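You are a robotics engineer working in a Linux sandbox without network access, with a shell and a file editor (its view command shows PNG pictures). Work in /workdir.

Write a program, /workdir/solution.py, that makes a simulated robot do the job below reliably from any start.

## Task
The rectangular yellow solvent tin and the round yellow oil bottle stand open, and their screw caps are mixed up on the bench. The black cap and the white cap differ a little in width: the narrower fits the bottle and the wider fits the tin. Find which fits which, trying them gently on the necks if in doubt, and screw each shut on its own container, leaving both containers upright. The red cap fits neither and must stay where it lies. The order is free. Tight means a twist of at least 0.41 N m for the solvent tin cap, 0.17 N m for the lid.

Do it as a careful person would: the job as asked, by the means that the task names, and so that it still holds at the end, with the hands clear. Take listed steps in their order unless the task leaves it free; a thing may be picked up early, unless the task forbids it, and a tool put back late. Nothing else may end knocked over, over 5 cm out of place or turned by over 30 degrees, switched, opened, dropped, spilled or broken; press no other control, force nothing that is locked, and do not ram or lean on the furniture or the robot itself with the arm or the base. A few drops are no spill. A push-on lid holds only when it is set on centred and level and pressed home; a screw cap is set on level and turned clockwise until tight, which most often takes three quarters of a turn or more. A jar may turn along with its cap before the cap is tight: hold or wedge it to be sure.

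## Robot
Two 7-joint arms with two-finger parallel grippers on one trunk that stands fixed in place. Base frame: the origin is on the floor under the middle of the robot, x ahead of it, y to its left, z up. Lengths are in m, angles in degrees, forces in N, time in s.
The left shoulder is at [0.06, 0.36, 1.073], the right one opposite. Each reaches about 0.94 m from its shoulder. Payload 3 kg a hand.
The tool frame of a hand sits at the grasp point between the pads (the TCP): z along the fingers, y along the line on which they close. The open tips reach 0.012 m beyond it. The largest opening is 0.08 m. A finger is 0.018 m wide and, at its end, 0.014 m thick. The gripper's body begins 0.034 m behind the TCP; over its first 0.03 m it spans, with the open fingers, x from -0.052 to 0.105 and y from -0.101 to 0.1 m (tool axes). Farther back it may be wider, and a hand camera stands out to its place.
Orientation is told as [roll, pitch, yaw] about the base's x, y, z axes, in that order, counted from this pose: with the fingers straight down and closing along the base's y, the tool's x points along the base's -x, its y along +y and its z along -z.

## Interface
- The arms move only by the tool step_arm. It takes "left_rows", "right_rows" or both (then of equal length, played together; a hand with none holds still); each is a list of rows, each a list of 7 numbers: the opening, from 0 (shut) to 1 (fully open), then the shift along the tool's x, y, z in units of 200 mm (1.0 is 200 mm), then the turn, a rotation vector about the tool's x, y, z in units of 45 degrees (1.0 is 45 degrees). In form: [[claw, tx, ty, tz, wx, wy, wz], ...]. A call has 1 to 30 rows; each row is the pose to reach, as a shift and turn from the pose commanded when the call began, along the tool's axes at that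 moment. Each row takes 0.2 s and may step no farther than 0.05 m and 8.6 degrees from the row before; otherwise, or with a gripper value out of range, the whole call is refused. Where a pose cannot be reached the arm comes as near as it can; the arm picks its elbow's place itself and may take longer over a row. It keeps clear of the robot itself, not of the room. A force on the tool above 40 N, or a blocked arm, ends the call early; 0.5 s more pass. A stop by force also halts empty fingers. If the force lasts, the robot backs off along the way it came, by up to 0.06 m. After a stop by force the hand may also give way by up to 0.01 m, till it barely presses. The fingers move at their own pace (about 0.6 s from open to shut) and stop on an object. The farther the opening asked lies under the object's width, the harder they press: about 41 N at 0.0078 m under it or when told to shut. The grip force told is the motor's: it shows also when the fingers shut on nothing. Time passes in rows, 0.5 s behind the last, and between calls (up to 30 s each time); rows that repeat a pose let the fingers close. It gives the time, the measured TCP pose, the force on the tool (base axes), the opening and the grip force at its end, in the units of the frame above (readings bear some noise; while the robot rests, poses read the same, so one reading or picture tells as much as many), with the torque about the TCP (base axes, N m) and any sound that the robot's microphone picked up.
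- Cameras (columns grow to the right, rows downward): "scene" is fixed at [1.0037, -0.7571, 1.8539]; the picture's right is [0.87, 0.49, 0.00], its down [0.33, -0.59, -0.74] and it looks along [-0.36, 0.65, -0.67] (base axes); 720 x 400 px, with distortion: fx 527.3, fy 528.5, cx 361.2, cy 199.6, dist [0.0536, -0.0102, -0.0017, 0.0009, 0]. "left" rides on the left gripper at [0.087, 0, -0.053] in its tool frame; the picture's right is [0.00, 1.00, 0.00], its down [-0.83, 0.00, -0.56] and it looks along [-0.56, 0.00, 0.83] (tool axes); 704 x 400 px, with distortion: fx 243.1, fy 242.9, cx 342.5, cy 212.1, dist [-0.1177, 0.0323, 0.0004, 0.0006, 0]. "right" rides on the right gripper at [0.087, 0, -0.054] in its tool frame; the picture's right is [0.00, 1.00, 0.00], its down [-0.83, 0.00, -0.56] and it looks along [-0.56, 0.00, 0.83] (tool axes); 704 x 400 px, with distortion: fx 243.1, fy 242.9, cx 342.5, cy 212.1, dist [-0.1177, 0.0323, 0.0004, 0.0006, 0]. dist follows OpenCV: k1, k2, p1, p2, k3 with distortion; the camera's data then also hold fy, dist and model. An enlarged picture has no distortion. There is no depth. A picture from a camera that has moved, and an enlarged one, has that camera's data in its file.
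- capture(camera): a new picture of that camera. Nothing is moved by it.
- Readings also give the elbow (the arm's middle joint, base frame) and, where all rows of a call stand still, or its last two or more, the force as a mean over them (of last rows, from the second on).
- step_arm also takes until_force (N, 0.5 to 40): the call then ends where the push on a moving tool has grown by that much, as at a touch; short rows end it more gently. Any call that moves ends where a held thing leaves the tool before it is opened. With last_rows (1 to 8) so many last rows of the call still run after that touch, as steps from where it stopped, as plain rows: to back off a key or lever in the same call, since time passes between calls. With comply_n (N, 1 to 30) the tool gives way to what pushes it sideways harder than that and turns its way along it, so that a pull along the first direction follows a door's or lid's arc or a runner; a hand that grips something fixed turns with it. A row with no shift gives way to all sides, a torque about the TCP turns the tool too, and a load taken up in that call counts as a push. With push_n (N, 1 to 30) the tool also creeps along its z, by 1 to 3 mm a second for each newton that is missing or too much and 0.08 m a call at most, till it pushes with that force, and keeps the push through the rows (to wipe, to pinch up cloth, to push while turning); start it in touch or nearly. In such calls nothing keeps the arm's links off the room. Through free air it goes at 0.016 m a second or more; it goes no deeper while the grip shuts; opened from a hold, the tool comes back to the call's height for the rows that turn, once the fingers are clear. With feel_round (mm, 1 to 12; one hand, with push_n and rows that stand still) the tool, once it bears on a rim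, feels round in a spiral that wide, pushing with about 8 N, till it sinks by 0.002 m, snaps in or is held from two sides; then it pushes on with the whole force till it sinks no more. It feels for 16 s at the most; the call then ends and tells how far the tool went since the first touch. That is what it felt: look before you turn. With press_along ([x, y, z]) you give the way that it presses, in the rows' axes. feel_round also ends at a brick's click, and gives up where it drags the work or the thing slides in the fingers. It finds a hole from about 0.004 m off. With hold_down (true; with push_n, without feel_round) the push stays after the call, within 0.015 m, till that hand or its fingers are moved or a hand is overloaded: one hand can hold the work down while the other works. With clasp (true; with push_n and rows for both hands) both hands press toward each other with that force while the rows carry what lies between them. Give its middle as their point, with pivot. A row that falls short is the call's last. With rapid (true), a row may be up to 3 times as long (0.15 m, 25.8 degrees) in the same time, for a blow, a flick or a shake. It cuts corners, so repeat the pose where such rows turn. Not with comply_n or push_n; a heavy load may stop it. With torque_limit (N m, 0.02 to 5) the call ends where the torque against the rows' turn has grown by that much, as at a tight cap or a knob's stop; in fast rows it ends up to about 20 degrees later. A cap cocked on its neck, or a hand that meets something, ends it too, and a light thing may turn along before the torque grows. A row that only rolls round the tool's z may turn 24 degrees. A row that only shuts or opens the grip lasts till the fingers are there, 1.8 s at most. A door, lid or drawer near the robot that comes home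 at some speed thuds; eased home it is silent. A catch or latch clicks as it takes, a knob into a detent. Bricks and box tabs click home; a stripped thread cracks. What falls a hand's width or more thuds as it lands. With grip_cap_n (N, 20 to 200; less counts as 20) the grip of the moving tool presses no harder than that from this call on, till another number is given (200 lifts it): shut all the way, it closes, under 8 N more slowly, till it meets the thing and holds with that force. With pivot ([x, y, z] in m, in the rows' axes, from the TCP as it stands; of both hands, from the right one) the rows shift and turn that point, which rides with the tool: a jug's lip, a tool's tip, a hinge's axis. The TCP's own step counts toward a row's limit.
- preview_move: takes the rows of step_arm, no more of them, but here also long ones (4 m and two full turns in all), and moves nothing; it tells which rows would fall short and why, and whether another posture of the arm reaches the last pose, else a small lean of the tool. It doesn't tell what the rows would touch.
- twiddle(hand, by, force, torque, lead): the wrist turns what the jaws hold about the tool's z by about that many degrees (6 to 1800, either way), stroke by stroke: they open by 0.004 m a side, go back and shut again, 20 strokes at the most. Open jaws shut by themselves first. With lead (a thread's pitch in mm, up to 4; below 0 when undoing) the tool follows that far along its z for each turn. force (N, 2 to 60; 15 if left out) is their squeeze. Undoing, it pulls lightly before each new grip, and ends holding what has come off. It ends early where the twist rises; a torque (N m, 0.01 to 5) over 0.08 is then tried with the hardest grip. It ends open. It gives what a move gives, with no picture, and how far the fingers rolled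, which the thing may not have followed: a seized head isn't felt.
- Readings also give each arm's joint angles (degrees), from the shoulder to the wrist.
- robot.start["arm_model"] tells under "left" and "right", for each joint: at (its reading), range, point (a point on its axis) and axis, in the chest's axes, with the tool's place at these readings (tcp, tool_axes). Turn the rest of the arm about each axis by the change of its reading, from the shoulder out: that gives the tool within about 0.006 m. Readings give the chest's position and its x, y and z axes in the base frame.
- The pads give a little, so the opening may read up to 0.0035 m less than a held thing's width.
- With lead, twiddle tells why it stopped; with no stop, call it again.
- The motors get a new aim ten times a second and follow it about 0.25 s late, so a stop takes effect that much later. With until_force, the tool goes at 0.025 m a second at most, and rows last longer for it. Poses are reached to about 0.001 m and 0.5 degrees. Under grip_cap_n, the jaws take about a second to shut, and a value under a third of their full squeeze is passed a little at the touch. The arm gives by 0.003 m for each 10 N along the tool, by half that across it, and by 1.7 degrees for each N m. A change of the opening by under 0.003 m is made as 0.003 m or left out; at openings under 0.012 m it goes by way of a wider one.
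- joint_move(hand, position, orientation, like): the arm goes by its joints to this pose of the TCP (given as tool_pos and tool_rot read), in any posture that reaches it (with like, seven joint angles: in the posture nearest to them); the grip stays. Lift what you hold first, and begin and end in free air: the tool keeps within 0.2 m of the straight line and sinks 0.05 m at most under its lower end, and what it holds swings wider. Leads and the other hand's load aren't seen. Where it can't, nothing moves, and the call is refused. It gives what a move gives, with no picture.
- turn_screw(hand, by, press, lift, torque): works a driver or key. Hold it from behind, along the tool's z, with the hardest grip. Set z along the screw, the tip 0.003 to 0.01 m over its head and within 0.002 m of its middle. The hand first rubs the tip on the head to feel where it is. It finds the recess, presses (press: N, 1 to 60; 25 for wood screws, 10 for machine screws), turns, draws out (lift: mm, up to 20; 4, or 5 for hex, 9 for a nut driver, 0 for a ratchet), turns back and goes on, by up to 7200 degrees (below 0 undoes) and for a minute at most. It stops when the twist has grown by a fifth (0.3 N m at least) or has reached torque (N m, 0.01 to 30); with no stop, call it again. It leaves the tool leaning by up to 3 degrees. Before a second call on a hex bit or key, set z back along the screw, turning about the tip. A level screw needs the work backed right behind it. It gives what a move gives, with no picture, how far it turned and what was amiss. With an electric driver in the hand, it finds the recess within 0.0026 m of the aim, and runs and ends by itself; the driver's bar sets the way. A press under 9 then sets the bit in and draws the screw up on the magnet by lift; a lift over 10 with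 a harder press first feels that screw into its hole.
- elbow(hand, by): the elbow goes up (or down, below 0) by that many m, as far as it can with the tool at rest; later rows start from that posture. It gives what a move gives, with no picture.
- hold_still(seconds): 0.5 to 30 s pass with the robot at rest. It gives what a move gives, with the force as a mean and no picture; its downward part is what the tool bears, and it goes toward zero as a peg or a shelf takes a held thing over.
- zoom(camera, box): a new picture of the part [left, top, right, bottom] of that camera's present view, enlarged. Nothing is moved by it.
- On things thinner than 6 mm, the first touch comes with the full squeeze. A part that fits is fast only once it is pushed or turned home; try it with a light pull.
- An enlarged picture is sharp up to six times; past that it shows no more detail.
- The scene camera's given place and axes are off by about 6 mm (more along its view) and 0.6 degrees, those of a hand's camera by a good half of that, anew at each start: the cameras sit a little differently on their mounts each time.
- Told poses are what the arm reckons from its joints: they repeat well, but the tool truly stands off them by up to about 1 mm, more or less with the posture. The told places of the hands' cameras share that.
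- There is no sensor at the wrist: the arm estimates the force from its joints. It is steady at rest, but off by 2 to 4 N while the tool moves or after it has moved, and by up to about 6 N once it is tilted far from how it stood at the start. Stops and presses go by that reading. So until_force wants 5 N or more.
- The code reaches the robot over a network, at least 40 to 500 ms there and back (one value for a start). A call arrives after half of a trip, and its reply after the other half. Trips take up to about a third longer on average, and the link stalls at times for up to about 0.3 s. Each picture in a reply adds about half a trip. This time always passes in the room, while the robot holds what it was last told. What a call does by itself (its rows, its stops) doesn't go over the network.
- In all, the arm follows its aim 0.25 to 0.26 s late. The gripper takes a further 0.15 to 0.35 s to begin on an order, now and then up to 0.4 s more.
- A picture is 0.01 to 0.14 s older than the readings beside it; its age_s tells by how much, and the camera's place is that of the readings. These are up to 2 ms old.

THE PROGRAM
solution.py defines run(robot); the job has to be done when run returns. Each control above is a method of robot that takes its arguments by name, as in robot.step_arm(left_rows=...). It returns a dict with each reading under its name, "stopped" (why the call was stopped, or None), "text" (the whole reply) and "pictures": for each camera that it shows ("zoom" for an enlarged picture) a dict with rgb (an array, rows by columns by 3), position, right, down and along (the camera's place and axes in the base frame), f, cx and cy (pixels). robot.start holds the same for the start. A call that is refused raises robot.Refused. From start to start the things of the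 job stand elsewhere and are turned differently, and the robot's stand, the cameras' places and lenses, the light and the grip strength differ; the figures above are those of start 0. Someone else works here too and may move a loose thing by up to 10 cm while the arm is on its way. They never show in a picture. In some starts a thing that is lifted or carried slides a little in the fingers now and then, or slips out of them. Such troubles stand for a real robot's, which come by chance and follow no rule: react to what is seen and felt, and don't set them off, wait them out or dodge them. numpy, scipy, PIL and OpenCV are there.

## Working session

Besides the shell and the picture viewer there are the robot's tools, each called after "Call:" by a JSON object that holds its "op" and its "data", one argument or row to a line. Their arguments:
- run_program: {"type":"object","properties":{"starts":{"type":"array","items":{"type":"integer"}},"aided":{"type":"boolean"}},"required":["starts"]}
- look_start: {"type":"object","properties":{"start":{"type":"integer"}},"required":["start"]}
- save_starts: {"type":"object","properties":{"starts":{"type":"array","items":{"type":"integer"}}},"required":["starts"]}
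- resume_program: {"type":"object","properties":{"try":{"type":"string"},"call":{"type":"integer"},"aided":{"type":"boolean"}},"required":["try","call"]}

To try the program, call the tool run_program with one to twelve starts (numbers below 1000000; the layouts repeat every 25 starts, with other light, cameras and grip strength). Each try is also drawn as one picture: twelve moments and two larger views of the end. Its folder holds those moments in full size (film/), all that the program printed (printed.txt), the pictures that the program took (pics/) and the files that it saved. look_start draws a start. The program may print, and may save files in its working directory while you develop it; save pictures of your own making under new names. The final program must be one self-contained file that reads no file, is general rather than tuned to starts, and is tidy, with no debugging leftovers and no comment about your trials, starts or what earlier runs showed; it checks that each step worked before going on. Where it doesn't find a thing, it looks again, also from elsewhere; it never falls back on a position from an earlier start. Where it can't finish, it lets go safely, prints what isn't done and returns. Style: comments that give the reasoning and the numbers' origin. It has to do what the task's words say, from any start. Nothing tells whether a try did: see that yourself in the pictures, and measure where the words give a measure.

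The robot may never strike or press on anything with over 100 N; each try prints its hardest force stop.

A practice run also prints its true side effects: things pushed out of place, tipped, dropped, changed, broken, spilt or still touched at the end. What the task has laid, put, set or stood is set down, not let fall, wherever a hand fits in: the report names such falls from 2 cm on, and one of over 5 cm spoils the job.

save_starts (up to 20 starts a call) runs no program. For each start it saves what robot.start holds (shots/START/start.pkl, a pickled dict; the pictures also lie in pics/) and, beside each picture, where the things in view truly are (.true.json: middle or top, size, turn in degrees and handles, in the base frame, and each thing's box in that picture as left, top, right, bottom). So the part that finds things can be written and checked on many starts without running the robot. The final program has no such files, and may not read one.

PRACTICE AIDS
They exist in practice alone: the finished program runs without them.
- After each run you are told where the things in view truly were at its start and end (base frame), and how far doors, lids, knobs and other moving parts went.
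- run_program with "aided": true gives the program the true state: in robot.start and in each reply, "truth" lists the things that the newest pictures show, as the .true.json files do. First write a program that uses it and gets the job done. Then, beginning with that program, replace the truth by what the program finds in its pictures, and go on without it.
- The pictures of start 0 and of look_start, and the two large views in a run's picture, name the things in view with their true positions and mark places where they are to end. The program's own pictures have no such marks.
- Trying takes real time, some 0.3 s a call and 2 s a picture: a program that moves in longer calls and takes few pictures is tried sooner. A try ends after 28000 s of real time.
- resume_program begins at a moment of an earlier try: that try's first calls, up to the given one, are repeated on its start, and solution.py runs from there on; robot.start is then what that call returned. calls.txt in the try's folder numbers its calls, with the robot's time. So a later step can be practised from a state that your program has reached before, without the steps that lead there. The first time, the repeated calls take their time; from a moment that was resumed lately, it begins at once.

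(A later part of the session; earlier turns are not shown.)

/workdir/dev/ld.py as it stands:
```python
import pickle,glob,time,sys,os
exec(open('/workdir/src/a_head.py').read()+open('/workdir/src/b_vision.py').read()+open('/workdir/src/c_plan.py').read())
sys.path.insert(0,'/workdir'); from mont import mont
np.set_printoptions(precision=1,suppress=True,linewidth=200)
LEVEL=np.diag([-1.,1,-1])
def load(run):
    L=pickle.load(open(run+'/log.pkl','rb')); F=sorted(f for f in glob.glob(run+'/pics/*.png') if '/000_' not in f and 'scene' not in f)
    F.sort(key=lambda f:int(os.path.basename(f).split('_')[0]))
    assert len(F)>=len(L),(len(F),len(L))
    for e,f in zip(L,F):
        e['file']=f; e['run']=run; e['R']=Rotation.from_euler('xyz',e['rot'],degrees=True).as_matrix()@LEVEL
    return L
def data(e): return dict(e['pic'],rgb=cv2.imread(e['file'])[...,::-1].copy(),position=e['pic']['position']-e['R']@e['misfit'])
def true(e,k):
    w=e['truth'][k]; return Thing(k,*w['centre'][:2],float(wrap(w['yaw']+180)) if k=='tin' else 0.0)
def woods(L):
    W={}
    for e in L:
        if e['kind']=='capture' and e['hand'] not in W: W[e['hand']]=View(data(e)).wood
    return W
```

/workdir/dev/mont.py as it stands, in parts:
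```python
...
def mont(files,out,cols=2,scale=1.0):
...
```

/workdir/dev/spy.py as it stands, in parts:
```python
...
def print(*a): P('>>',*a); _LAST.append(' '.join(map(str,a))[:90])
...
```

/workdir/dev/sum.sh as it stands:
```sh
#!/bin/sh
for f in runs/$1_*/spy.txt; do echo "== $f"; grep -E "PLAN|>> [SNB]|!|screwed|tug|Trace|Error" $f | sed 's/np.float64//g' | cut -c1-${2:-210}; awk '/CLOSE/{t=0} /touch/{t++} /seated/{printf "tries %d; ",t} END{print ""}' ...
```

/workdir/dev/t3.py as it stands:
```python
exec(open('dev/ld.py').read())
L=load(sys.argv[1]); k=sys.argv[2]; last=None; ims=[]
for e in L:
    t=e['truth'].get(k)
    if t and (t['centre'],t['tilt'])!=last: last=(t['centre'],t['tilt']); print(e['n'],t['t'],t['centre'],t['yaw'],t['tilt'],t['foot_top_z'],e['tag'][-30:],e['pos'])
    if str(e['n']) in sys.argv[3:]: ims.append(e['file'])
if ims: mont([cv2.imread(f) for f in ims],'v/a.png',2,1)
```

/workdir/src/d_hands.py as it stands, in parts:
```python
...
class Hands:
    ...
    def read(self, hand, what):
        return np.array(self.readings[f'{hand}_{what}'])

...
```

```bash
cd /workdir; dev/sum.sh 021
```

```text
== runs/021_start1/spy.txt
   50 #34 PLAN 25s 0 Ltin>(0.75,0.10,+8) Rwhi>(0.63,0.15)p-45 [l tin 75 c0.0] Rbot>(0.65,-0.10)p20 [l bot 75 c0.0] Ltin>(0.66,0.15,-8) Rbot>(0.81,-0.23)p20
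  233 #122    tug ((1.05), (-2.4000000000000004), (9.999999999998899e-05))
  287 #168   screwed 280 1 -6 -1 1 -2 7 0 5 -10 -3 -1 6 4 -2 -1 5 1 4 21 42 54 67
  427 #249    tug ((0.7), (-1.75), (0.0))
  480 #293   screwed 290 0 3 2 6 -3 3 3 2 -1 2 -5 3 4 5 -2 1 5 5 11 24 23 40 58
  585 #350 PLAN 0s 0 
  585 #350 >> Both containers are shut tight and in their places.
tries 1; tries 1; 
== runs/021_start10/spy.txt
   55 #34 PLAN 44s 0 Ltin>(0.79,0.35,+0)p20 Lbot>(0.77,0.10)p35 [l bot 75 c0.0] Rbot>(0.79,-0.10)p35 Rwhi>(0.67,-0.25) Ltin>(0.69,-0.10,-61)p20H [r tin -90 c0.5] Ltin>(0.69,0.15,+61)p20
   88 #36 >> Starting over: the bottle seems to have been moved
  101 #44 PLAN 28s 0 Ltin>(0.79,0.35,+0)p20 Lbot>(0.77,0.10)p35 [l bot 75 c0.0] Rbot>(0.79,-0.10)p35 Rwhi>(0.67,-0.25) Ltin>(0.69,-0.10,-61)p20H [r tin -90 c0.5] Ltin>(0.69,0.15,+61)p20
  280 #125    tug ((-0.19999999999999998), (-2.95), (0.0))
  336 #170   screwed 280 -3 -5 -0 5 -2 -1 -6 -11 -7 -5 -9 -12 -6 2 5 1 1 5 13 25 30 48
  574 #298    tug ((2.1), (-0.95), (0.0004999999999999449))
  630 #344   screwed 280 2 0 -5 -2 8 -2 -5 -7 -12 -6 8 15 -3 -4 -6 -5 -8 -7 35 60 72 67
  701 #384 PLAN 0s 0 
  701 #384 >> Both containers are shut tight and in their places.
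tries 1; tries 1; 
== runs/021_start4/spy.txt
   63 #34 PLAN 10s 0 Lbot>(0.67,-0.05)p20 [l bot 75 c0.0] Rbot>(0.67,-0.30) LtinN>(0.73,-0.05,-1)p20 [r tin -90 c0.5] LtinN>(0.81,0.09,+1)p20 Rbot>(0.75,-0.02)p20
  203 #96    tug ((3.8), (-1.25), (0.00029999999999996696))
  268 #138   screwed 300 -2 3 1 4 1 4 -3 -10 2 8 -4 -10 -2 1 -11 6 -12 -6 -3 15 21 33 24 38
  339 #170 !MOVED bottle [0.481, -0.425, 1.131] -102.0 -> [0.639, -0.094, 1.2] -101.0 tilt 1 since 335.7 [0.6391, 0.4204, 1.2699] [0.6394, -0.1189, 1.2692]
  342 #173 !MOVED bottle [0.639, -0.094, 1.2] -101.0 -> [0.64, -0.395, 1.201] -102.0 tilt 0 since 338.6 [0.6404, 0.1202, 1.2709] [0.639, -0.4212, 1.2708]
  347 #176 !MOVED bottle [0.64, -0.395, 1.202] -102.0 -> [0.7, -0.102, 1.2] -152.0 tilt 0 since 342.0 [0.6806, 0.4177, 1.269] [0.6808, -0.1187, 1.2693]
  351 #179 !MOVED bottle [0.7, -0.103, 1.2] -152.0 -> [0.7, -0.405, 1.2] -152.0 tilt 1 since 347.1 [0.6801, 0.1218, 1.2701] [0.6805, -0.4215, 1.2698]
  357 #182 !MOVED bottle [0.7, -0.405, 1.2] -152.0 -> [0.48, -0.424, 1.131] -102.0 tilt 1 since 351.3 [0.4791, 0.4503, 1.1999] [0.4804, -0.45, 1.2]
  357 #182 PLAN 23s 1 LtinN>(0.73,-0.05,+14)p20 [r tin -75 c0.4]
  397 #193 !STOP stopped in row 1 (left hand): the held thing left the tool; the commanded pose is now the measured one
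  397 #193 >> Starting over: the left hand was stopped: stopped in row 1 (left hand): the held thing left the tool; the commanded pose is now the measured one
  408 #197 !MOVED bottle [0.481, -0.423, 1.13] -102.0 -> [0.562, 0.095, 0.031] -176.0 tilt 90 since 404.0 [0.6405, 0.4205, 1.2693] [0.6398, -0.1213, 1.2707]
  408 #197 !TEXT heard: thud, thud
  448 #221 >> Starting over: cannot find: bottle
  492 #246 >> Starting over: cannot find: bottle
  537 #271 >> Starting over: cannot find: bottle
  584 #297 >> Starting over: cannot find: bottle
  633 #323 >> Starting over: cannot find: bottle
  678 #348 >> Starting over: cannot find: bottle
  721 #373 >> Starting over: cannot find: bottle
  766 #398 >> Starting over: cannot find: bottle
  811 #424 >> Starting over: cannot find: bottle
  853 #449 >> Starting over: cannot find: bottle
  895 #474 >> Starting over: cannot find: bottle
  940 #499 >> Starting over: cannot find: bottle
  940 #499 >> Not done: the tin is not screwed shut; the bottle is not back in its place
tries 1; 
== runs/021_start5/spy.txt
   25 #17 >> Starting over: the tin is not where it was
   56 #35 >> Starting over: the tin is not where it was
   93 #54 >> Starting over: the tin is not where it was
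  123 #72 >> Starting over: the tin is not where it was
  155 #90 >> Starting over: the tin is not where it was
  185 #108 >> Starting over: the tin is not where it was
  224 #128 >> Starting over: the tin is not where it was
  254 #146 >> Starting over: the tin is not where it was
  286 #164 >> Starting over: the tin is not where it was
  317 #182 >> Starting over: the tin is not where it was
  351 #201 >> Starting over: the tin is not where it was
  381 #220 >> Starting over: the tin is not where it was
  411 #238 >> Starting over: the tin is not where it was
  415 #239 >> Not done: the tin is not screwed shut; the bottle is not screwed shut

== runs/021_start7/spy.txt
   55 #34 PLAN 27s 0 Rbot>(0.71,-0.03) [l bot 75 c0.0] Lbot>(0.79,-0.00)p20 Lwhi>(0.67,0.15)p-45 Ltin>(0.69,-0.03,-74)H [l tin 90 c0.1] Ltin>(0.77,0.41,+74)H Lbot>(0.72,-0.05)p20
  196 #92    tug ((0.4), (-2.0), (0.0))
  254 #138   screwed 280 -2 1 -0 -4 -5 -9 -4 6 6 12 14 3 -5 -7 -9 -1 -6 -0 13 19 30 51
  495 #259    tug ((0.0), (-2.45), (9.999999999998899e-05))
  550 #300   screwed 280 5 8 7 2 2 10 -8 -8 2 -1 5 -3 3 2 -2 0 -13 5 25 59 73 97
  603 #326 !STOP stopped in row 20 (left hand): the held thing left the tool; the commanded pose is now the measured one
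  603 #326 >> Starting over: the left hand was stopped: stopped in row 20 (left hand): the held thing left the tool; the commanded pose is now the measured one
  625 #337 PLAN 1s 0 Lbot>(0.72,-0.05)p20 Ltin>(0.75,0.50,-59) Ltin>(0.77,0.43,+74)
  643 #348 !STOP stopped in row 4 (left hand): the held thing left the tool; the commanded pose is now the measured one
  643 #348 >> Starting over: the left hand was stopped: stopped in row 4 (left hand): the held thing left the tool; the commanded pose is now the measured one
  661 #358 PLAN 0s 0 Ltin>(0.77,0.43,+15) Rbot>(0.72,-0.05)p20
  738 #400 PLAN 0s 0 
  738 #400 >> Both containers are shut tight and in their places.
tries 1; tries 1; 
== runs/021_start9/spy.txt
   50 #34 PLAN 2s 0 [l bot 75 c0.3] Rwhi>(0.71,-0.20)p20 RtinN>(0.73,-0.05,-13)p20 [r tin -90 c0.8] RtinN>(0.78,-0.06,+13)p20
  128 #79    tug ((2.2), (-2.6), (0.000400000000000178))
  184 #123   screwed 290 1 5 3 6 2 9 1 2 -2 1 10 8 6 -1 14 7 10 6 7 22 27 43 35
  304 #191 >> Starting over: there is no room to close the tin as planned
  323 #201 PLAN 0s 0 Rtin>(0.73,-0.05,+1) [r tin -90 c0.7] RtinN>(0.78,-0.05,+14)p20
  415 #252 !STOP stopped in row 7 (right hand): the held thing left the tool; the commanded pose is now the measured one
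  415 #252 !TEXT heard: thud
  418 #256 >> Starting over: the cap has slipped out
  453 #276 PLAN 3s 0 Lbot>(0.79,0.10)p20H Rtin>(0.73,-0.12,+15) [r tin -75 c0.0] RtinN>(0.78,-0.05,-1)p20 Lbot>(0.63,-0.03)p20
  460 #278 >> Starting over: the bottle is not where it was
  481 #292 PLAN 2s 0 Lbot>(0.79,0.10)p20H Rtin>(0.73,-0.12,+15) [r tin -75 c0.0] RtinN>(0.78,-0.05,-1)p20 Lbot>(0.63,-0.03)p20
  911 #639 !STOP stopped in row 5 (right hand): the held thing left the tool; the commanded pose is now the measured one
  911 #639 !TEXT heard: thud
  911 #639 >> Starting over: the right hand was stopped: stopped in row 5 (right hand): the held thing left the tool; the commanded pose is now the measured one
  936 #653 PLAN 0s 0 [r tin -74 c0.0] RtinN>(0.78,-0.05,-2)p20 Lbot>(0.63,-0.03)p20
 1007 #689    tug ((3.2), (-0.20000000000000018), (0.0))
 1059 #730   screwed 280 3 3 3 3 -4 1 5 2 -8 9 3 2 7 1 1 -6 -6 -5 27 45 72 50
 1160 #785 PLAN 0s 0 
 1160 #785 >> Both containers are shut tight and in their places.
tries 1; tries 1; 
```

```bash
cd /workdir; awk '$1>=290&&$1<=340' runs/021_start4/spy.txt | cut -c1-200; sed -n 158,172p runs/021_start4/calls.txt | tr '\n' ';'; echo; head -8 runs/021_start5/spy.txt | cut -c1-200;  awk '$1>=585&&$1<=662' runs/021_start7/spy.txt | cut -c1-160; python3 dev/t3.py runs/021_start9 white | cut -c1-120
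```

```text
  298 #152 survey tin:2.5,-3.3,-1° bot:-0.1,0.4 whi:1.0,-1.1 red:-1.4,1.7
  298 #152 SHIFT Rbot>(0.67,-0.30)
  302 #154    look bottle 1.7,-1.5 0.86
  315 #161   took bottle 0.0286 31.1
  330 #166    touch +4.9 [-1.2 -1.8  0. ]
  339 #170 !MOVED bottle [0.481, -0.425, 1.131] -102.0 -> [0.639, -0.094, 1.2] -101.0 tilt 1 since 335.7 [0.6391, 0.4204, 1.2699] [0.6394, -0.1189, 1.2692]
158 309.1 s step_arm;159 310.1 s step_arm;160 311.1 s step_arm;161 312.1 s step_arm;162 314.6 s step_arm;163 316.3 s step_arm;164 321.5 s step_arm;165 325.3 s step_arm;166 328.3 s step_arm;167 329.9 s step_arm;168 331.9 s step_arm;169 333.5 s step_arm;170 335.7 s step_arm;171 338.6 s step_arm;172 339.0 s capture;
   10 #7 survey tin:5.9,1.9,1° bot:-0.7,-1.1 whi:0.0,-2.4 bla:-0.7,-2.8 red:-2.5,-2.3
   13 #9    sight l tin ('2.3,-3.4,1°', 'r12.62')
   16 #11    sight l tin ('4.1,-2.5,1°', 'r12.61')
   18 #13    sight l tin ('4.5,-0.2,1°', 'r12.60')
   18 #13   calib left tin [  4.7  -0.7 -10. ] -0.2,0.2,1°
   25 #16    sight r tin None
   25 #17    sight r tin None
   25 #17 >> Starting over: the tin is not where it was
  591 #323    grip left 0.061 [ 59.3  46.4 -44.7  68.8  31.7  76.8 -73. ] [ 24.7  15.8 124.9]
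  591 #323   took tin 0.061 39.3
  603 #326 !STOP stopped in row 20 (left hand): the held thing left the tool; the commanded pose is now the measured one
  603 #326 >> Starting over: the left hand was stopped: stopped in row 20 (left hand): the held thing left the tool; the commanded pose is now the measured one
  625 #337 survey tin:1.3,-0.0,-1° bot:0.2,-2.4 red:-3.5,-0.5
  625 #337 PLAN 1s 0 Lbot>(0.72,-0.05)p20 Ltin>(0.75,0.50,-59) Ltin>(0.77,0.43,+74)
  625 #337 SHIFT Lbot>(0.72,-0.05)p20
  629 #339    look bottle -5.6,-0.4 0.96
  640 #346   took bottle 0.0288 39.0
  643 #348 !STOP stopped in row 4 (left hand): the held thing left the tool; the commanded pose is now the measured one
  643 #348 >> Starting over: the left hand was stopped: stopped in row 4 (left hand): the held thing left the tool; the commanded pose is now the measured one
  661 #358 survey tin:1.3,-0.0,-1° bot:1.0,-3.0 red:-3.1,-1.3
  661 #358 PLAN 0s 0 Ltin>(0.77,0.43,+15) Rbot>(0.72,-0.05)p20
  661 #358 SHIFT Ltin>(0.77,0.43,+15)
2 2.0 [0.7, -0.129, 0.867] -90.0 0 [0.86, 0.874] /survey [0.6391, 0.4203, 1.2699]
153 243.2 [0.71, -0.201, 0.867] -90.0 0 [0.86, 0.874] /survey [0.6395, 0.4195, 1.2708]
255 418.5 [0.639, -0.281, 0.867] 6.0 180 [0.86, 0.874] seat:right:tin/sight:right:tin [0.7314, -0.0218, 1.0976]
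383 654.7 [0.722, -0.098, 1.089] -143.0 179 [1.082, 1.096] seat:right:tin/sight:right:tin [0.7221, -0.0984, 1.0969]
648 928.8 [0.624, -0.29, 0.867] -124.0 0 [0.86, 0.874] /survey [0.6394, 0.4191, 1.2694]
682 996.2 [0.724, -0.099, 1.09] 31.0 0 [1.083, 1.097] seat:right:tin/sight:right:tin [0.7245, -0.0989, 1.0977]
739 1077.7 [0.724, -0.098, 1.041] 121.0 0 [1.034, 1.048] /survey [0.6394, 0.4187, 1.271]
759 1112.1 [0.772, -0.027, 1.041] 117.0 0 [1.034, 1.048] /survey [0.6401, 0.4206, 1.27]
```

```bash
cd /workdir; cat > /tmp/q.py <<'EOF'
exec(open('dev/ld.py').read())
ims=[]
for run,ns in(('runs/021_start4',(170,)),('runs/021_start5',(9,11,13,14))):
    for e in load(run):
        if e['n'] in ns: ims.append(e['file']); print(e['n'],e['hand'],e['kind'],e['pos'],e['rot'])
mont(ims[-4:],'v/a.png',2,0.8)
EOF
python3 /tmp/q.py
```

```text
9 left zoom [0.7765, 0.1356, 1.1103] [0.1, 0.1, -62.5]
11 left zoom [0.7752, 0.1378, 1.1092] [0.0, 0.0, -17.2]
13 left zoom [0.776, 0.1359, 1.1099] [0.0, -0.1, 27.6]
```

View /workdir/v/a.png

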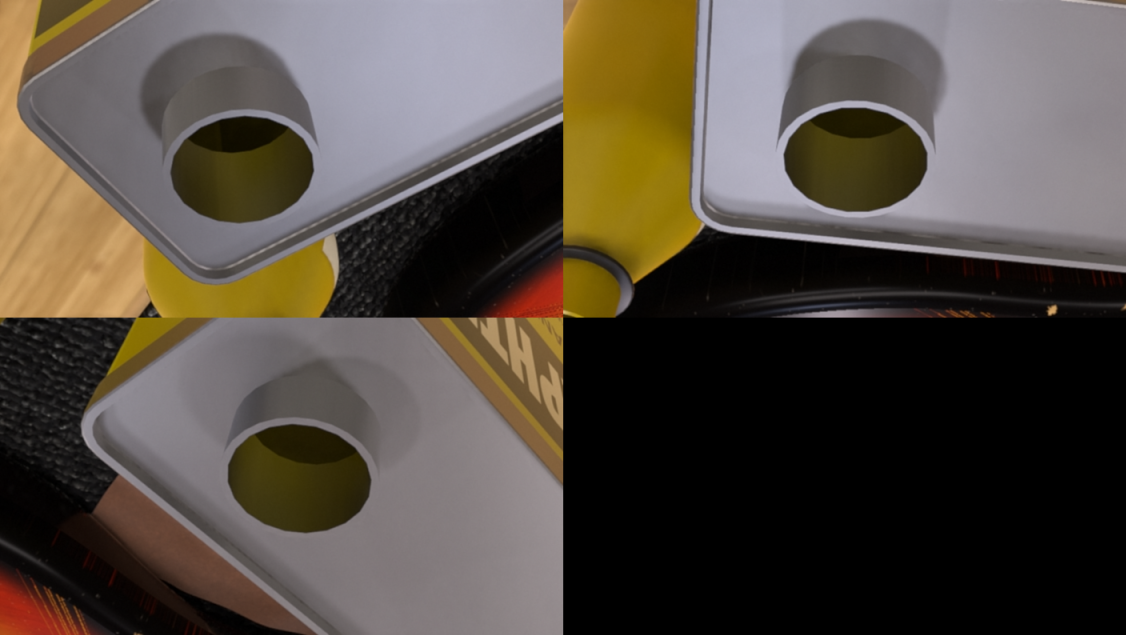

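```bash
cd /workdir; ls; wc -l src/*; cat src/a_head.py src/b_vision.py
```

```text
__pycache__
dev
mk.sh
mont.py
pics
runs
shots
solution.py
src
start0
tab.py
v
   68 src/a_head.py
  247 src/b_vision.py
  482 src/c_plan.py
  183 src/d_hands.py
  383 src/e_job.py
 1363 total
"""Screw the right cap on the solvent tin and on the oil bottle.

A container turns along with its cap long before the cap is tight, so one hand
holds it from the side while the other, pointing down, sets the cap on and
turns it. Both hands reach only the middle of the bench in these postures, so
a planner first works out which container has to be shifted where. Everything
is located with the hand cameras, and looked at again just before it is touched.

Lengths are in m, angles in degrees, forces in N, torques in N m.
"""
import time
from collections import namedtuple
from functools import lru_cache, partial
from itertools import chain, combinations, combinations_with_replacement, islice, product

import cv2
import numpy as np
from scipy import ndimage
from scipy.optimize import least_squares
from scipy.spatial.transform import Rotation

# ------------------------------------------------------------------ the things
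# Measured sizes. Heights are above the floor.
BENCH = 0.86
TIN_HALF = (0.0555, 0.0305)
TIN_PLATE = 1.029               # the grey top of the tin
TIN_NECK_OFFSET = 0.0275        # from the tin's middle, along its long side
BOTTLE_RADIUS = 0.031
JAR_RADIUS, JAR_TOP = 0.030, 0.93
RED_RADIUS, RED_TOP = 0.0175, 0.882
CAP_TOP = 0.875                                 # of either loose cap on the bench, to 1 mm
CAP_RADIUS = {'tin': 0.0165, 'bottle': 0.015}   # by the container that the cap fits
CAP_HEIGHT = {'tin': 0.014, 'bottle': 0.016}
RIM = {'tin': 1.043, 'bottle': 1.008}           # height of the neck's rim
MOUTH = {'tin': 0.01157, 'bottle': 0.01067}     # radius of the opening
CONTAINERS = ('tin', 'bottle')

# A thing's place. The tin's yaw points from its middle to its neck.
Thing = namedtuple('Thing', 'name x y yaw', defaults=(0.0,))


class Trouble(Exception):
    """A step did not work out; the hands withdraw and the job is planned anew."""


def heading(angle):
    """Level unit vector(s) at this angle from the base's x."""
    a = np.radians(angle)
    return np.stack([np.cos(a), np.sin(a), 0 * a], -1)


def wrap(angle, period=360.0):
    return (angle + period / 2) % period - period / 2


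def axis_of(thing, z=0.0):
    """The point at height z on the axis of a cap or of a container's neck."""
    offset = TIN_NECK_OFFSET if thing.name == 'tin' else 0.0
    return np.array([thing.x, thing.y, z]) + offset * heading(thing.yaw)


def box_distance(dx, dy, yaw, half):
    """Signed distance of points (dx, dy) from a turned rectangle at the origin."""
    c, s = np.cos(np.radians(yaw)), np.sin(np.radians(yaw))
    a, b = np.abs(dx * c + dy * s) - half[0], np.abs(dy * c - dx * s) - half[1]
    return np.hypot(np.maximum(a, 0), np.maximum(b, 0)) + np.minimum(np.maximum(a, b), 0)


# ---------------------------------------------------------------------- seeing
CELL = 0.0025
GRID_X, GRID_Y = np.meshgrid(np.arange(0.42, 1.0, CELL), np.arange(-0.65, 0.65, CELL), indexing='ij')
STRIP = (GRID_X > 0.66) & (GRID_X < 0.78) & (np.abs(GRID_Y) < 0.45)     # mostly bare wood


def ramp(value, zero, one):
    return np.clip((value - zero) / (one - zero), 0, 1)


def kernel_offsets(reach):
    n = int(np.ceil(reach / CELL))
    return np.mgrid[-n:n + 1, -n:n + 1] * CELL


def mean_over(image, kernel):
    kernel = kernel.astype(np.float32)
    return cv2.filter2D(image, -1, kernel / kernel.sum(), borderType=cv2.BORDER_CONSTANT)


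def ring_mean(image, inner, outer):
    """For every cell of a plan, the mean over a ring (inner 0: a disc) around it."""
    r = np.hypot(*kernel_offsets(outer))
    return mean_over(image, (r >= inner) & (r <= outer))


class Picture:
    """A picture with the geometry of its camera."""

    def __init__(self, data):
        self.rgb = data['rgb'].astype(np.float32)
        self.origin = np.array(data['position'])
        self.axes = np.array([data['right'], data['down'], data['along']])
        self.focal = np.array([data['f'], data.get('fy', data['f'])])
        self.centre = np.array([data['cx'], data['cy']])
        self.dist = data.get('dist', np.zeros(5))

    def pixels(self, points):
        q = (np.asarray(points) - self.origin) @ self.axes.T
        depth = np.maximum(q[..., 2], 1e-3)
        x, y = q[..., 0] / depth, q[..., 1] / depth
        k1, k2, p1, p2 = self.dist[:4]
        r2 = x * x + y * y
        gain = 1 + k1 * r2 + k2 * r2 * r2
        return np.stack([x * gain + 2 * p1 * x * y + p2 * (r2 + 2 * x * x),
                         y * gain + 2 * p2 * x * y + p1 * (r2 + 2 * y * y)], -1) * self.focal + self.centre

    def sample(self, image, points):
        """Values of an image of this picture at a 2-D array of points; 0 outside."""
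        where = np.clip(self.pixels(points), -9, 9999).astype(np.float32)
        return cv2.remap(image, where, None, cv2.INTER_LINEAR)


class View(Picture):
    """A whole hand picture, sorted by colour and laid out as plans of the bench.

    Colours are log ratios against the bench's wood, which cancels the light and
    the camera's cast. Against wood, blue/green is about +0.4 for anything grey,
    +0.2 for the floor and below -0.7 for the yellow containers; red/green is
    about -0.2 for grey and +1 for the red cap.
    """

    def __init__(self, data, wood=None):
        super().__init__(data)
        log = np.log(cv2.GaussianBlur(self.rgb, (0, 0), 0.6) + 4)
        tone = np.dstack([log[..., 0] - log[..., 1], log[..., 2] - log[..., 1], log[..., 1]])
        seen = np.ones(tone.shape[:2], np.float32)
        rows, columns = np.indices(seen.shape) - self.centre[::-1, None, None]
        seen[(rows > 62) & (np.abs(columns) > 52)] = 0      # the hand's own fingers, opened
        self.layers = {'seen': seen}
        self.plans = {}
        strip = self.sample(tone, self.cells(BENCH))[STRIP & (self.plan('seen', BENCH) > 0.99)]
        self.wood = np.median(strip[:, :2], 0) if wood is None else wood
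        red, blue = tone[..., 0] - self.wood[0], tone[..., 1] - self.wood[1]
        woody = ramp(np.abs(red), 0.14, 0.08) * ramp(blue, 0.14, 0.08) * ramp(blue, -0.35, -0.2)
        light = tone[..., 2] - np.median(tone[..., 2][woody > 0.5])
        grey = ramp(blue, 0.16, 0.28) * ramp(red, -0.04, -0.11)
        self.layers.update(
            light=light,
            wood=woody * ramp(light, -0.8, -0.6),
            yellow=ramp(blue, -0.3, -0.5) * ramp(red, 0.25, 0.12),
            metal=grey * ramp(light, -1.0, -0.7),
            white=grey * ramp(light, -0.4, -0.15),
            black=ramp(blue, 0.0, 0.15) * ramp(red, 0.15, 0.05) * ramp(light, -0.3, -0.55),
            red=ramp(red, 0.3, 0.6) * ramp(blue, -0.2, 0.0))

    @staticmethod
    def cells(z):
        return np.dstack([GRID_X, GRID_Y, np.full_like(GRID_X, z)])

    def plan(self, layer, z):
        """A layer seen from straight above, true to scale for whatever is at height z."""
        if (layer, z) not in self.plans:
            image = (self.layers[layer] * self.layers['seen']).astype(np.float32)
            self.plans[layer, z] = self.sample(image, self.cells(z))
        return self.plans[layer, z]


def agreed(scores):
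    """The two best views count in each cell, since one thing may hide another in the rest."""
    return np.sort(scores, 0)[-2:].mean(0)


def peak(scores):
    """(x, y, score) of the best cell in several views' score plans."""
    score = agreed(scores)
    i, j = np.unravel_index(np.argmax(score), score.shape)
    near = (np.hypot(GRID_X - GRID_X[i, j], GRID_Y - GRID_Y[i, j]) < 0.012) & (score >= score[i, j] - 0.04)
    return float(GRID_X[near].mean()), float(GRID_Y[near].mean()), float(score[i, j])


def find_cap(views, colour):
    """A disc of the cap's colour and size, with none of that colour but wood round it."""
    r, z = (RED_RADIUS, RED_TOP) if colour == 'red' else (0.0158, CAP_TOP)
    scores = []
    for view in views:
        own = view.plan(colour, z)
        disc = ring_mean(own, 0, r - 0.001) - 1.5 * ring_mean(own, r + 0.005, r + 0.012)
        scores.append(disc * ramp(ring_mean(view.plan('wood', z), r + 0.005, r + 0.015), -0.5, 0.4))
    x, y, score = peak(scores)
    return Thing(colour, x, y), score


def find_tin(views):
    """A grey rectangle of the tin's size at the tin's height, with the tin's body under it."""
    dx, dy = kernel_offsets(0.08)
    tops = [view.plan('metal', TIN_PLATE) for view in views]
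    feet = [ramp(ring_mean(view.plan('yellow', BENCH) + view.plan('metal', BENCH), 0, 0.025), 0.0, 0.5)
            for view in views]

    def match(yaw):
        edge = box_distance(dx, dy, yaw, TIN_HALF)
        kernel = np.where(np.abs(edge) < 0.012, -np.sign(edge), 0).astype(np.float32)
        kernel[kernel > 0] /= (kernel > 0).sum()
        kernel[kernel < 0] /= (kernel < 0).sum()
        x, y, score = peak([cv2.filter2D(top, -1, kernel, borderType=cv2.BORDER_CONSTANT) * foot
                            for top, foot in zip(tops, feet)])
        return score, x, y, yaw

    rough = max(map(match, range(0, 180, 12)))[3]
    score, x, y, yaw = max(map(match, range(rough - 6, rough + 7)))

    def yellow_inside(tin):
        spot = axis_of(tin)
        mouth = np.hypot(GRID_X - spot[0], GRID_Y - spot[1]) < 0.015
        return sum((view.plan('seen', RIM['tin']) - view.plan('metal', RIM['tin']))[mouth].mean() for view in views)

    return max((Thing('tin', x, y, float(wrap(yaw + turn))) for turn in (0, 180)), key=yellow_inside), score


def find_bottle(views, tin, cap=None):
    """Yellow at the bottle's shoulder and foot, and no wider, under a yellow neck or a cap of this colour."""
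    scores = []
    for view in views:
        yellow = view.layers['yellow'] * view.layers['seen']
        if tin:     # its yellow is left out
            corners = [[tin.x, tin.y, z] + a * (TIN_HALF[0] + 0.004) * heading(tin.yaw)
                       + b * (TIN_HALF[1] + 0.004) * heading(tin.yaw + 90)
                       for a, b, z in product((-1, 1), (-1, 1), (BENCH, TIN_PLATE))]
            outline = np.clip(view.pixels(corners), -9999, 9999).astype(np.int32)
            cv2.fillConvexPoly(yellow, cv2.convexHull(outline), 0.0)
        foot, shoulder, neck = (view.sample(yellow, view.cells(z)) for z in (BENCH + 0.005, 0.965, 1.002))
        body = ring_mean(shoulder, 0, 0.029)
        top = 0.2 * ring_mean(neck, 0, 0.011)
        if cap:     # it hides up to half of the shoulder
            top = 0.4 * ramp(body, 0.15, 0.4) * ring_mean(view.plan(cap, 1.004), 0, 0.014)
        scores.append(0.6 * body - 0.3 * ring_mean(shoulder, 0.034, 0.044) + 0.2 * ring_mean(foot, 0, 0.029) + top)
    x, y, score = peak(scores)
    return Thing('bottle', x, y), score


def find_glass(views):
    """Cells where a clear glass jar may stand. Only its rim shows, as a thin dark ring."""
    scores = []
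    for view in views:
        lines = cv2.morphologyEx(view.layers['light'], cv2.MORPH_BLACKHAT, np.ones((5, 5), np.uint8))
        view.layers['lines'] = ramp(lines, 0.06, 0.25)
        plan = view.plan('lines', JAR_TOP)
        ring = ring_mean(plan, JAR_RADIUS - 0.003, JAR_RADIUS + 0.001) \
            - 0.6 * (ring_mean(plan, 0.015, JAR_RADIUS - 0.006) + ring_mean(plan, JAR_RADIUS + 0.004, 0.042))
        on_wood = ramp(ring_mean(view.plan('wood', JAR_TOP), 0, 0.045), 0.3, 0.6)
        scores.append(ndimage.maximum_filter(ring, 3) * on_wood)
    return ring_mean(np.float32(agreed(scores) > 0.22), 0, JAR_RADIUS + 0.002) > 1e-4


def map_bench(views, things):
    """The cells that are bare wood once these things are taken away, and the x of the bench's front edge."""
    wood = np.max([view.plan('wood', BENCH) for view in views], 0) > 0.5
    bare = ~ndimage.binary_opening(~wood, np.ones((6, 6)))      # specks under 15 mm do not count
    share = wood[:, np.abs(GRID_Y[0]) < 0.45].mean(1)
    edge = float(GRID_X[np.argmax(ndimage.minimum_filter1d(share, 8, origin=-4) > 0.7), 0])
    bare &= ~find_glass(views)
    for thing in things:
        dx, dy = GRID_X - thing.x, GRID_Y - thing.y
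        radius = BOTTLE_RADIUS if thing.name == 'bottle' else RED_RADIUS
        bare |= (box_distance(dx, dy, thing.yaw, TIN_HALF) if thing.name == 'tin' else np.hypot(dx, dy) - radius) < 0.012
    return bare, edge


def edges_along(picture, image, points, normals, reach):
    """Sub-pixel offset of the steepest rise of the image along each normal, and that rise."""
    steps = np.linspace(-reach, reach, 41)
    profile = picture.sample(image, points[:, None] + steps[:, None] * normals[:, None])
    slope = np.gradient(profile, axis=1)
    best = np.clip(np.argmax(slope, 1), 1, len(steps) - 2)
    before, top, after = (slope[np.arange(len(best)), best + k] for k in (-1, 0, 1))
    shift = np.clip(0.5 * (after - before) / np.maximum(2 * top - before - after, 1e-6), -1, 1)
    return steps[best] + shift * (steps[1] - steps[0]), top


def fit_circle(picture, guess, radius, dark_inside, reach=0.014):
    """Centre and radius of a level circle at the guess's height, or None if there is none."""
    image = cv2.GaussianBlur(np.log(picture.rgb.mean(2) + 10), (0, 0), 1.2) * (1 if dark_inside else -1)
    normals = heading(np.arange(0, 360, 5.0))

    # Every shift and a few sizes are tried for the ring with the most edge under it.
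    step = 0.0004
    span = np.arange(-reach, reach, step)
    centres = guess + np.stack(np.meshgrid(span, span, [0.0]), -1).reshape(-1, 1, 3)
    best = (-1.0,)
    for r in radius * np.arange(0.91, 1.1, 0.03):
        outside, inside = (picture.sample(image, centres + (r + d) * normals) for d in (step, -step))
        score = np.tanh((outside - inside) / 0.25).mean(1)
        best = max(best, (score.max(), int(score.argmax()), r))
    score, centre, r = best[0], centres[best[1], 0], best[2]

    for window in (0.001, 0.001, 0.0005):
        offset, rise = edges_along(picture, image, centre + r * normals, normals, window)
        weight = ramp(rise, 0.2 * np.median(rise), 0.8 * np.median(rise) + 1e-6)    # faint edges mislead
        fit = least_squares(lambda p: weight * (normals[:, :2] @ p[:2] + p[2] - offset), np.zeros(3),
                            loss='cauchy', f_scale=0.0001)
        centre, r = centre + [*fit.x[:2], 0], r + fit.x[2]
    agreeing = np.mean((np.abs(fit.fun) < 0.00025) & (weight > 0.3))
    return (centre, r) if score > 0.45 and agreeing > 0.55 else None


def held_cap_depth(picture, tcp, axes, radius, height):
    """How far beyond the TCP a held cap's underside lies, by its outline; it may have slid in the fingers."""
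    image = cv2.GaussianBlur(np.log(picture.rgb + 10), (0, 0), 1.2)
    near = heading(np.arange(-45, 46, 5.0))
    outline = np.r_[(radius - 0.0005) * near, (0.0012 - radius) * near - [0, 0, height]]
    depths = np.arange(0.008, 0.026, 0.0002)
    outlines = tcp + (outline + np.outer(depths, [0, 0, 1])[:, None]) @ axes.T
    above, below = (picture.sample(image, outlines + d * axes[:, 2]) for d in (-0.0003, 0.0003))
    return depths[np.tanh(np.abs(above - below).mean(2) / 0.2).mean(1).argmax()]
```

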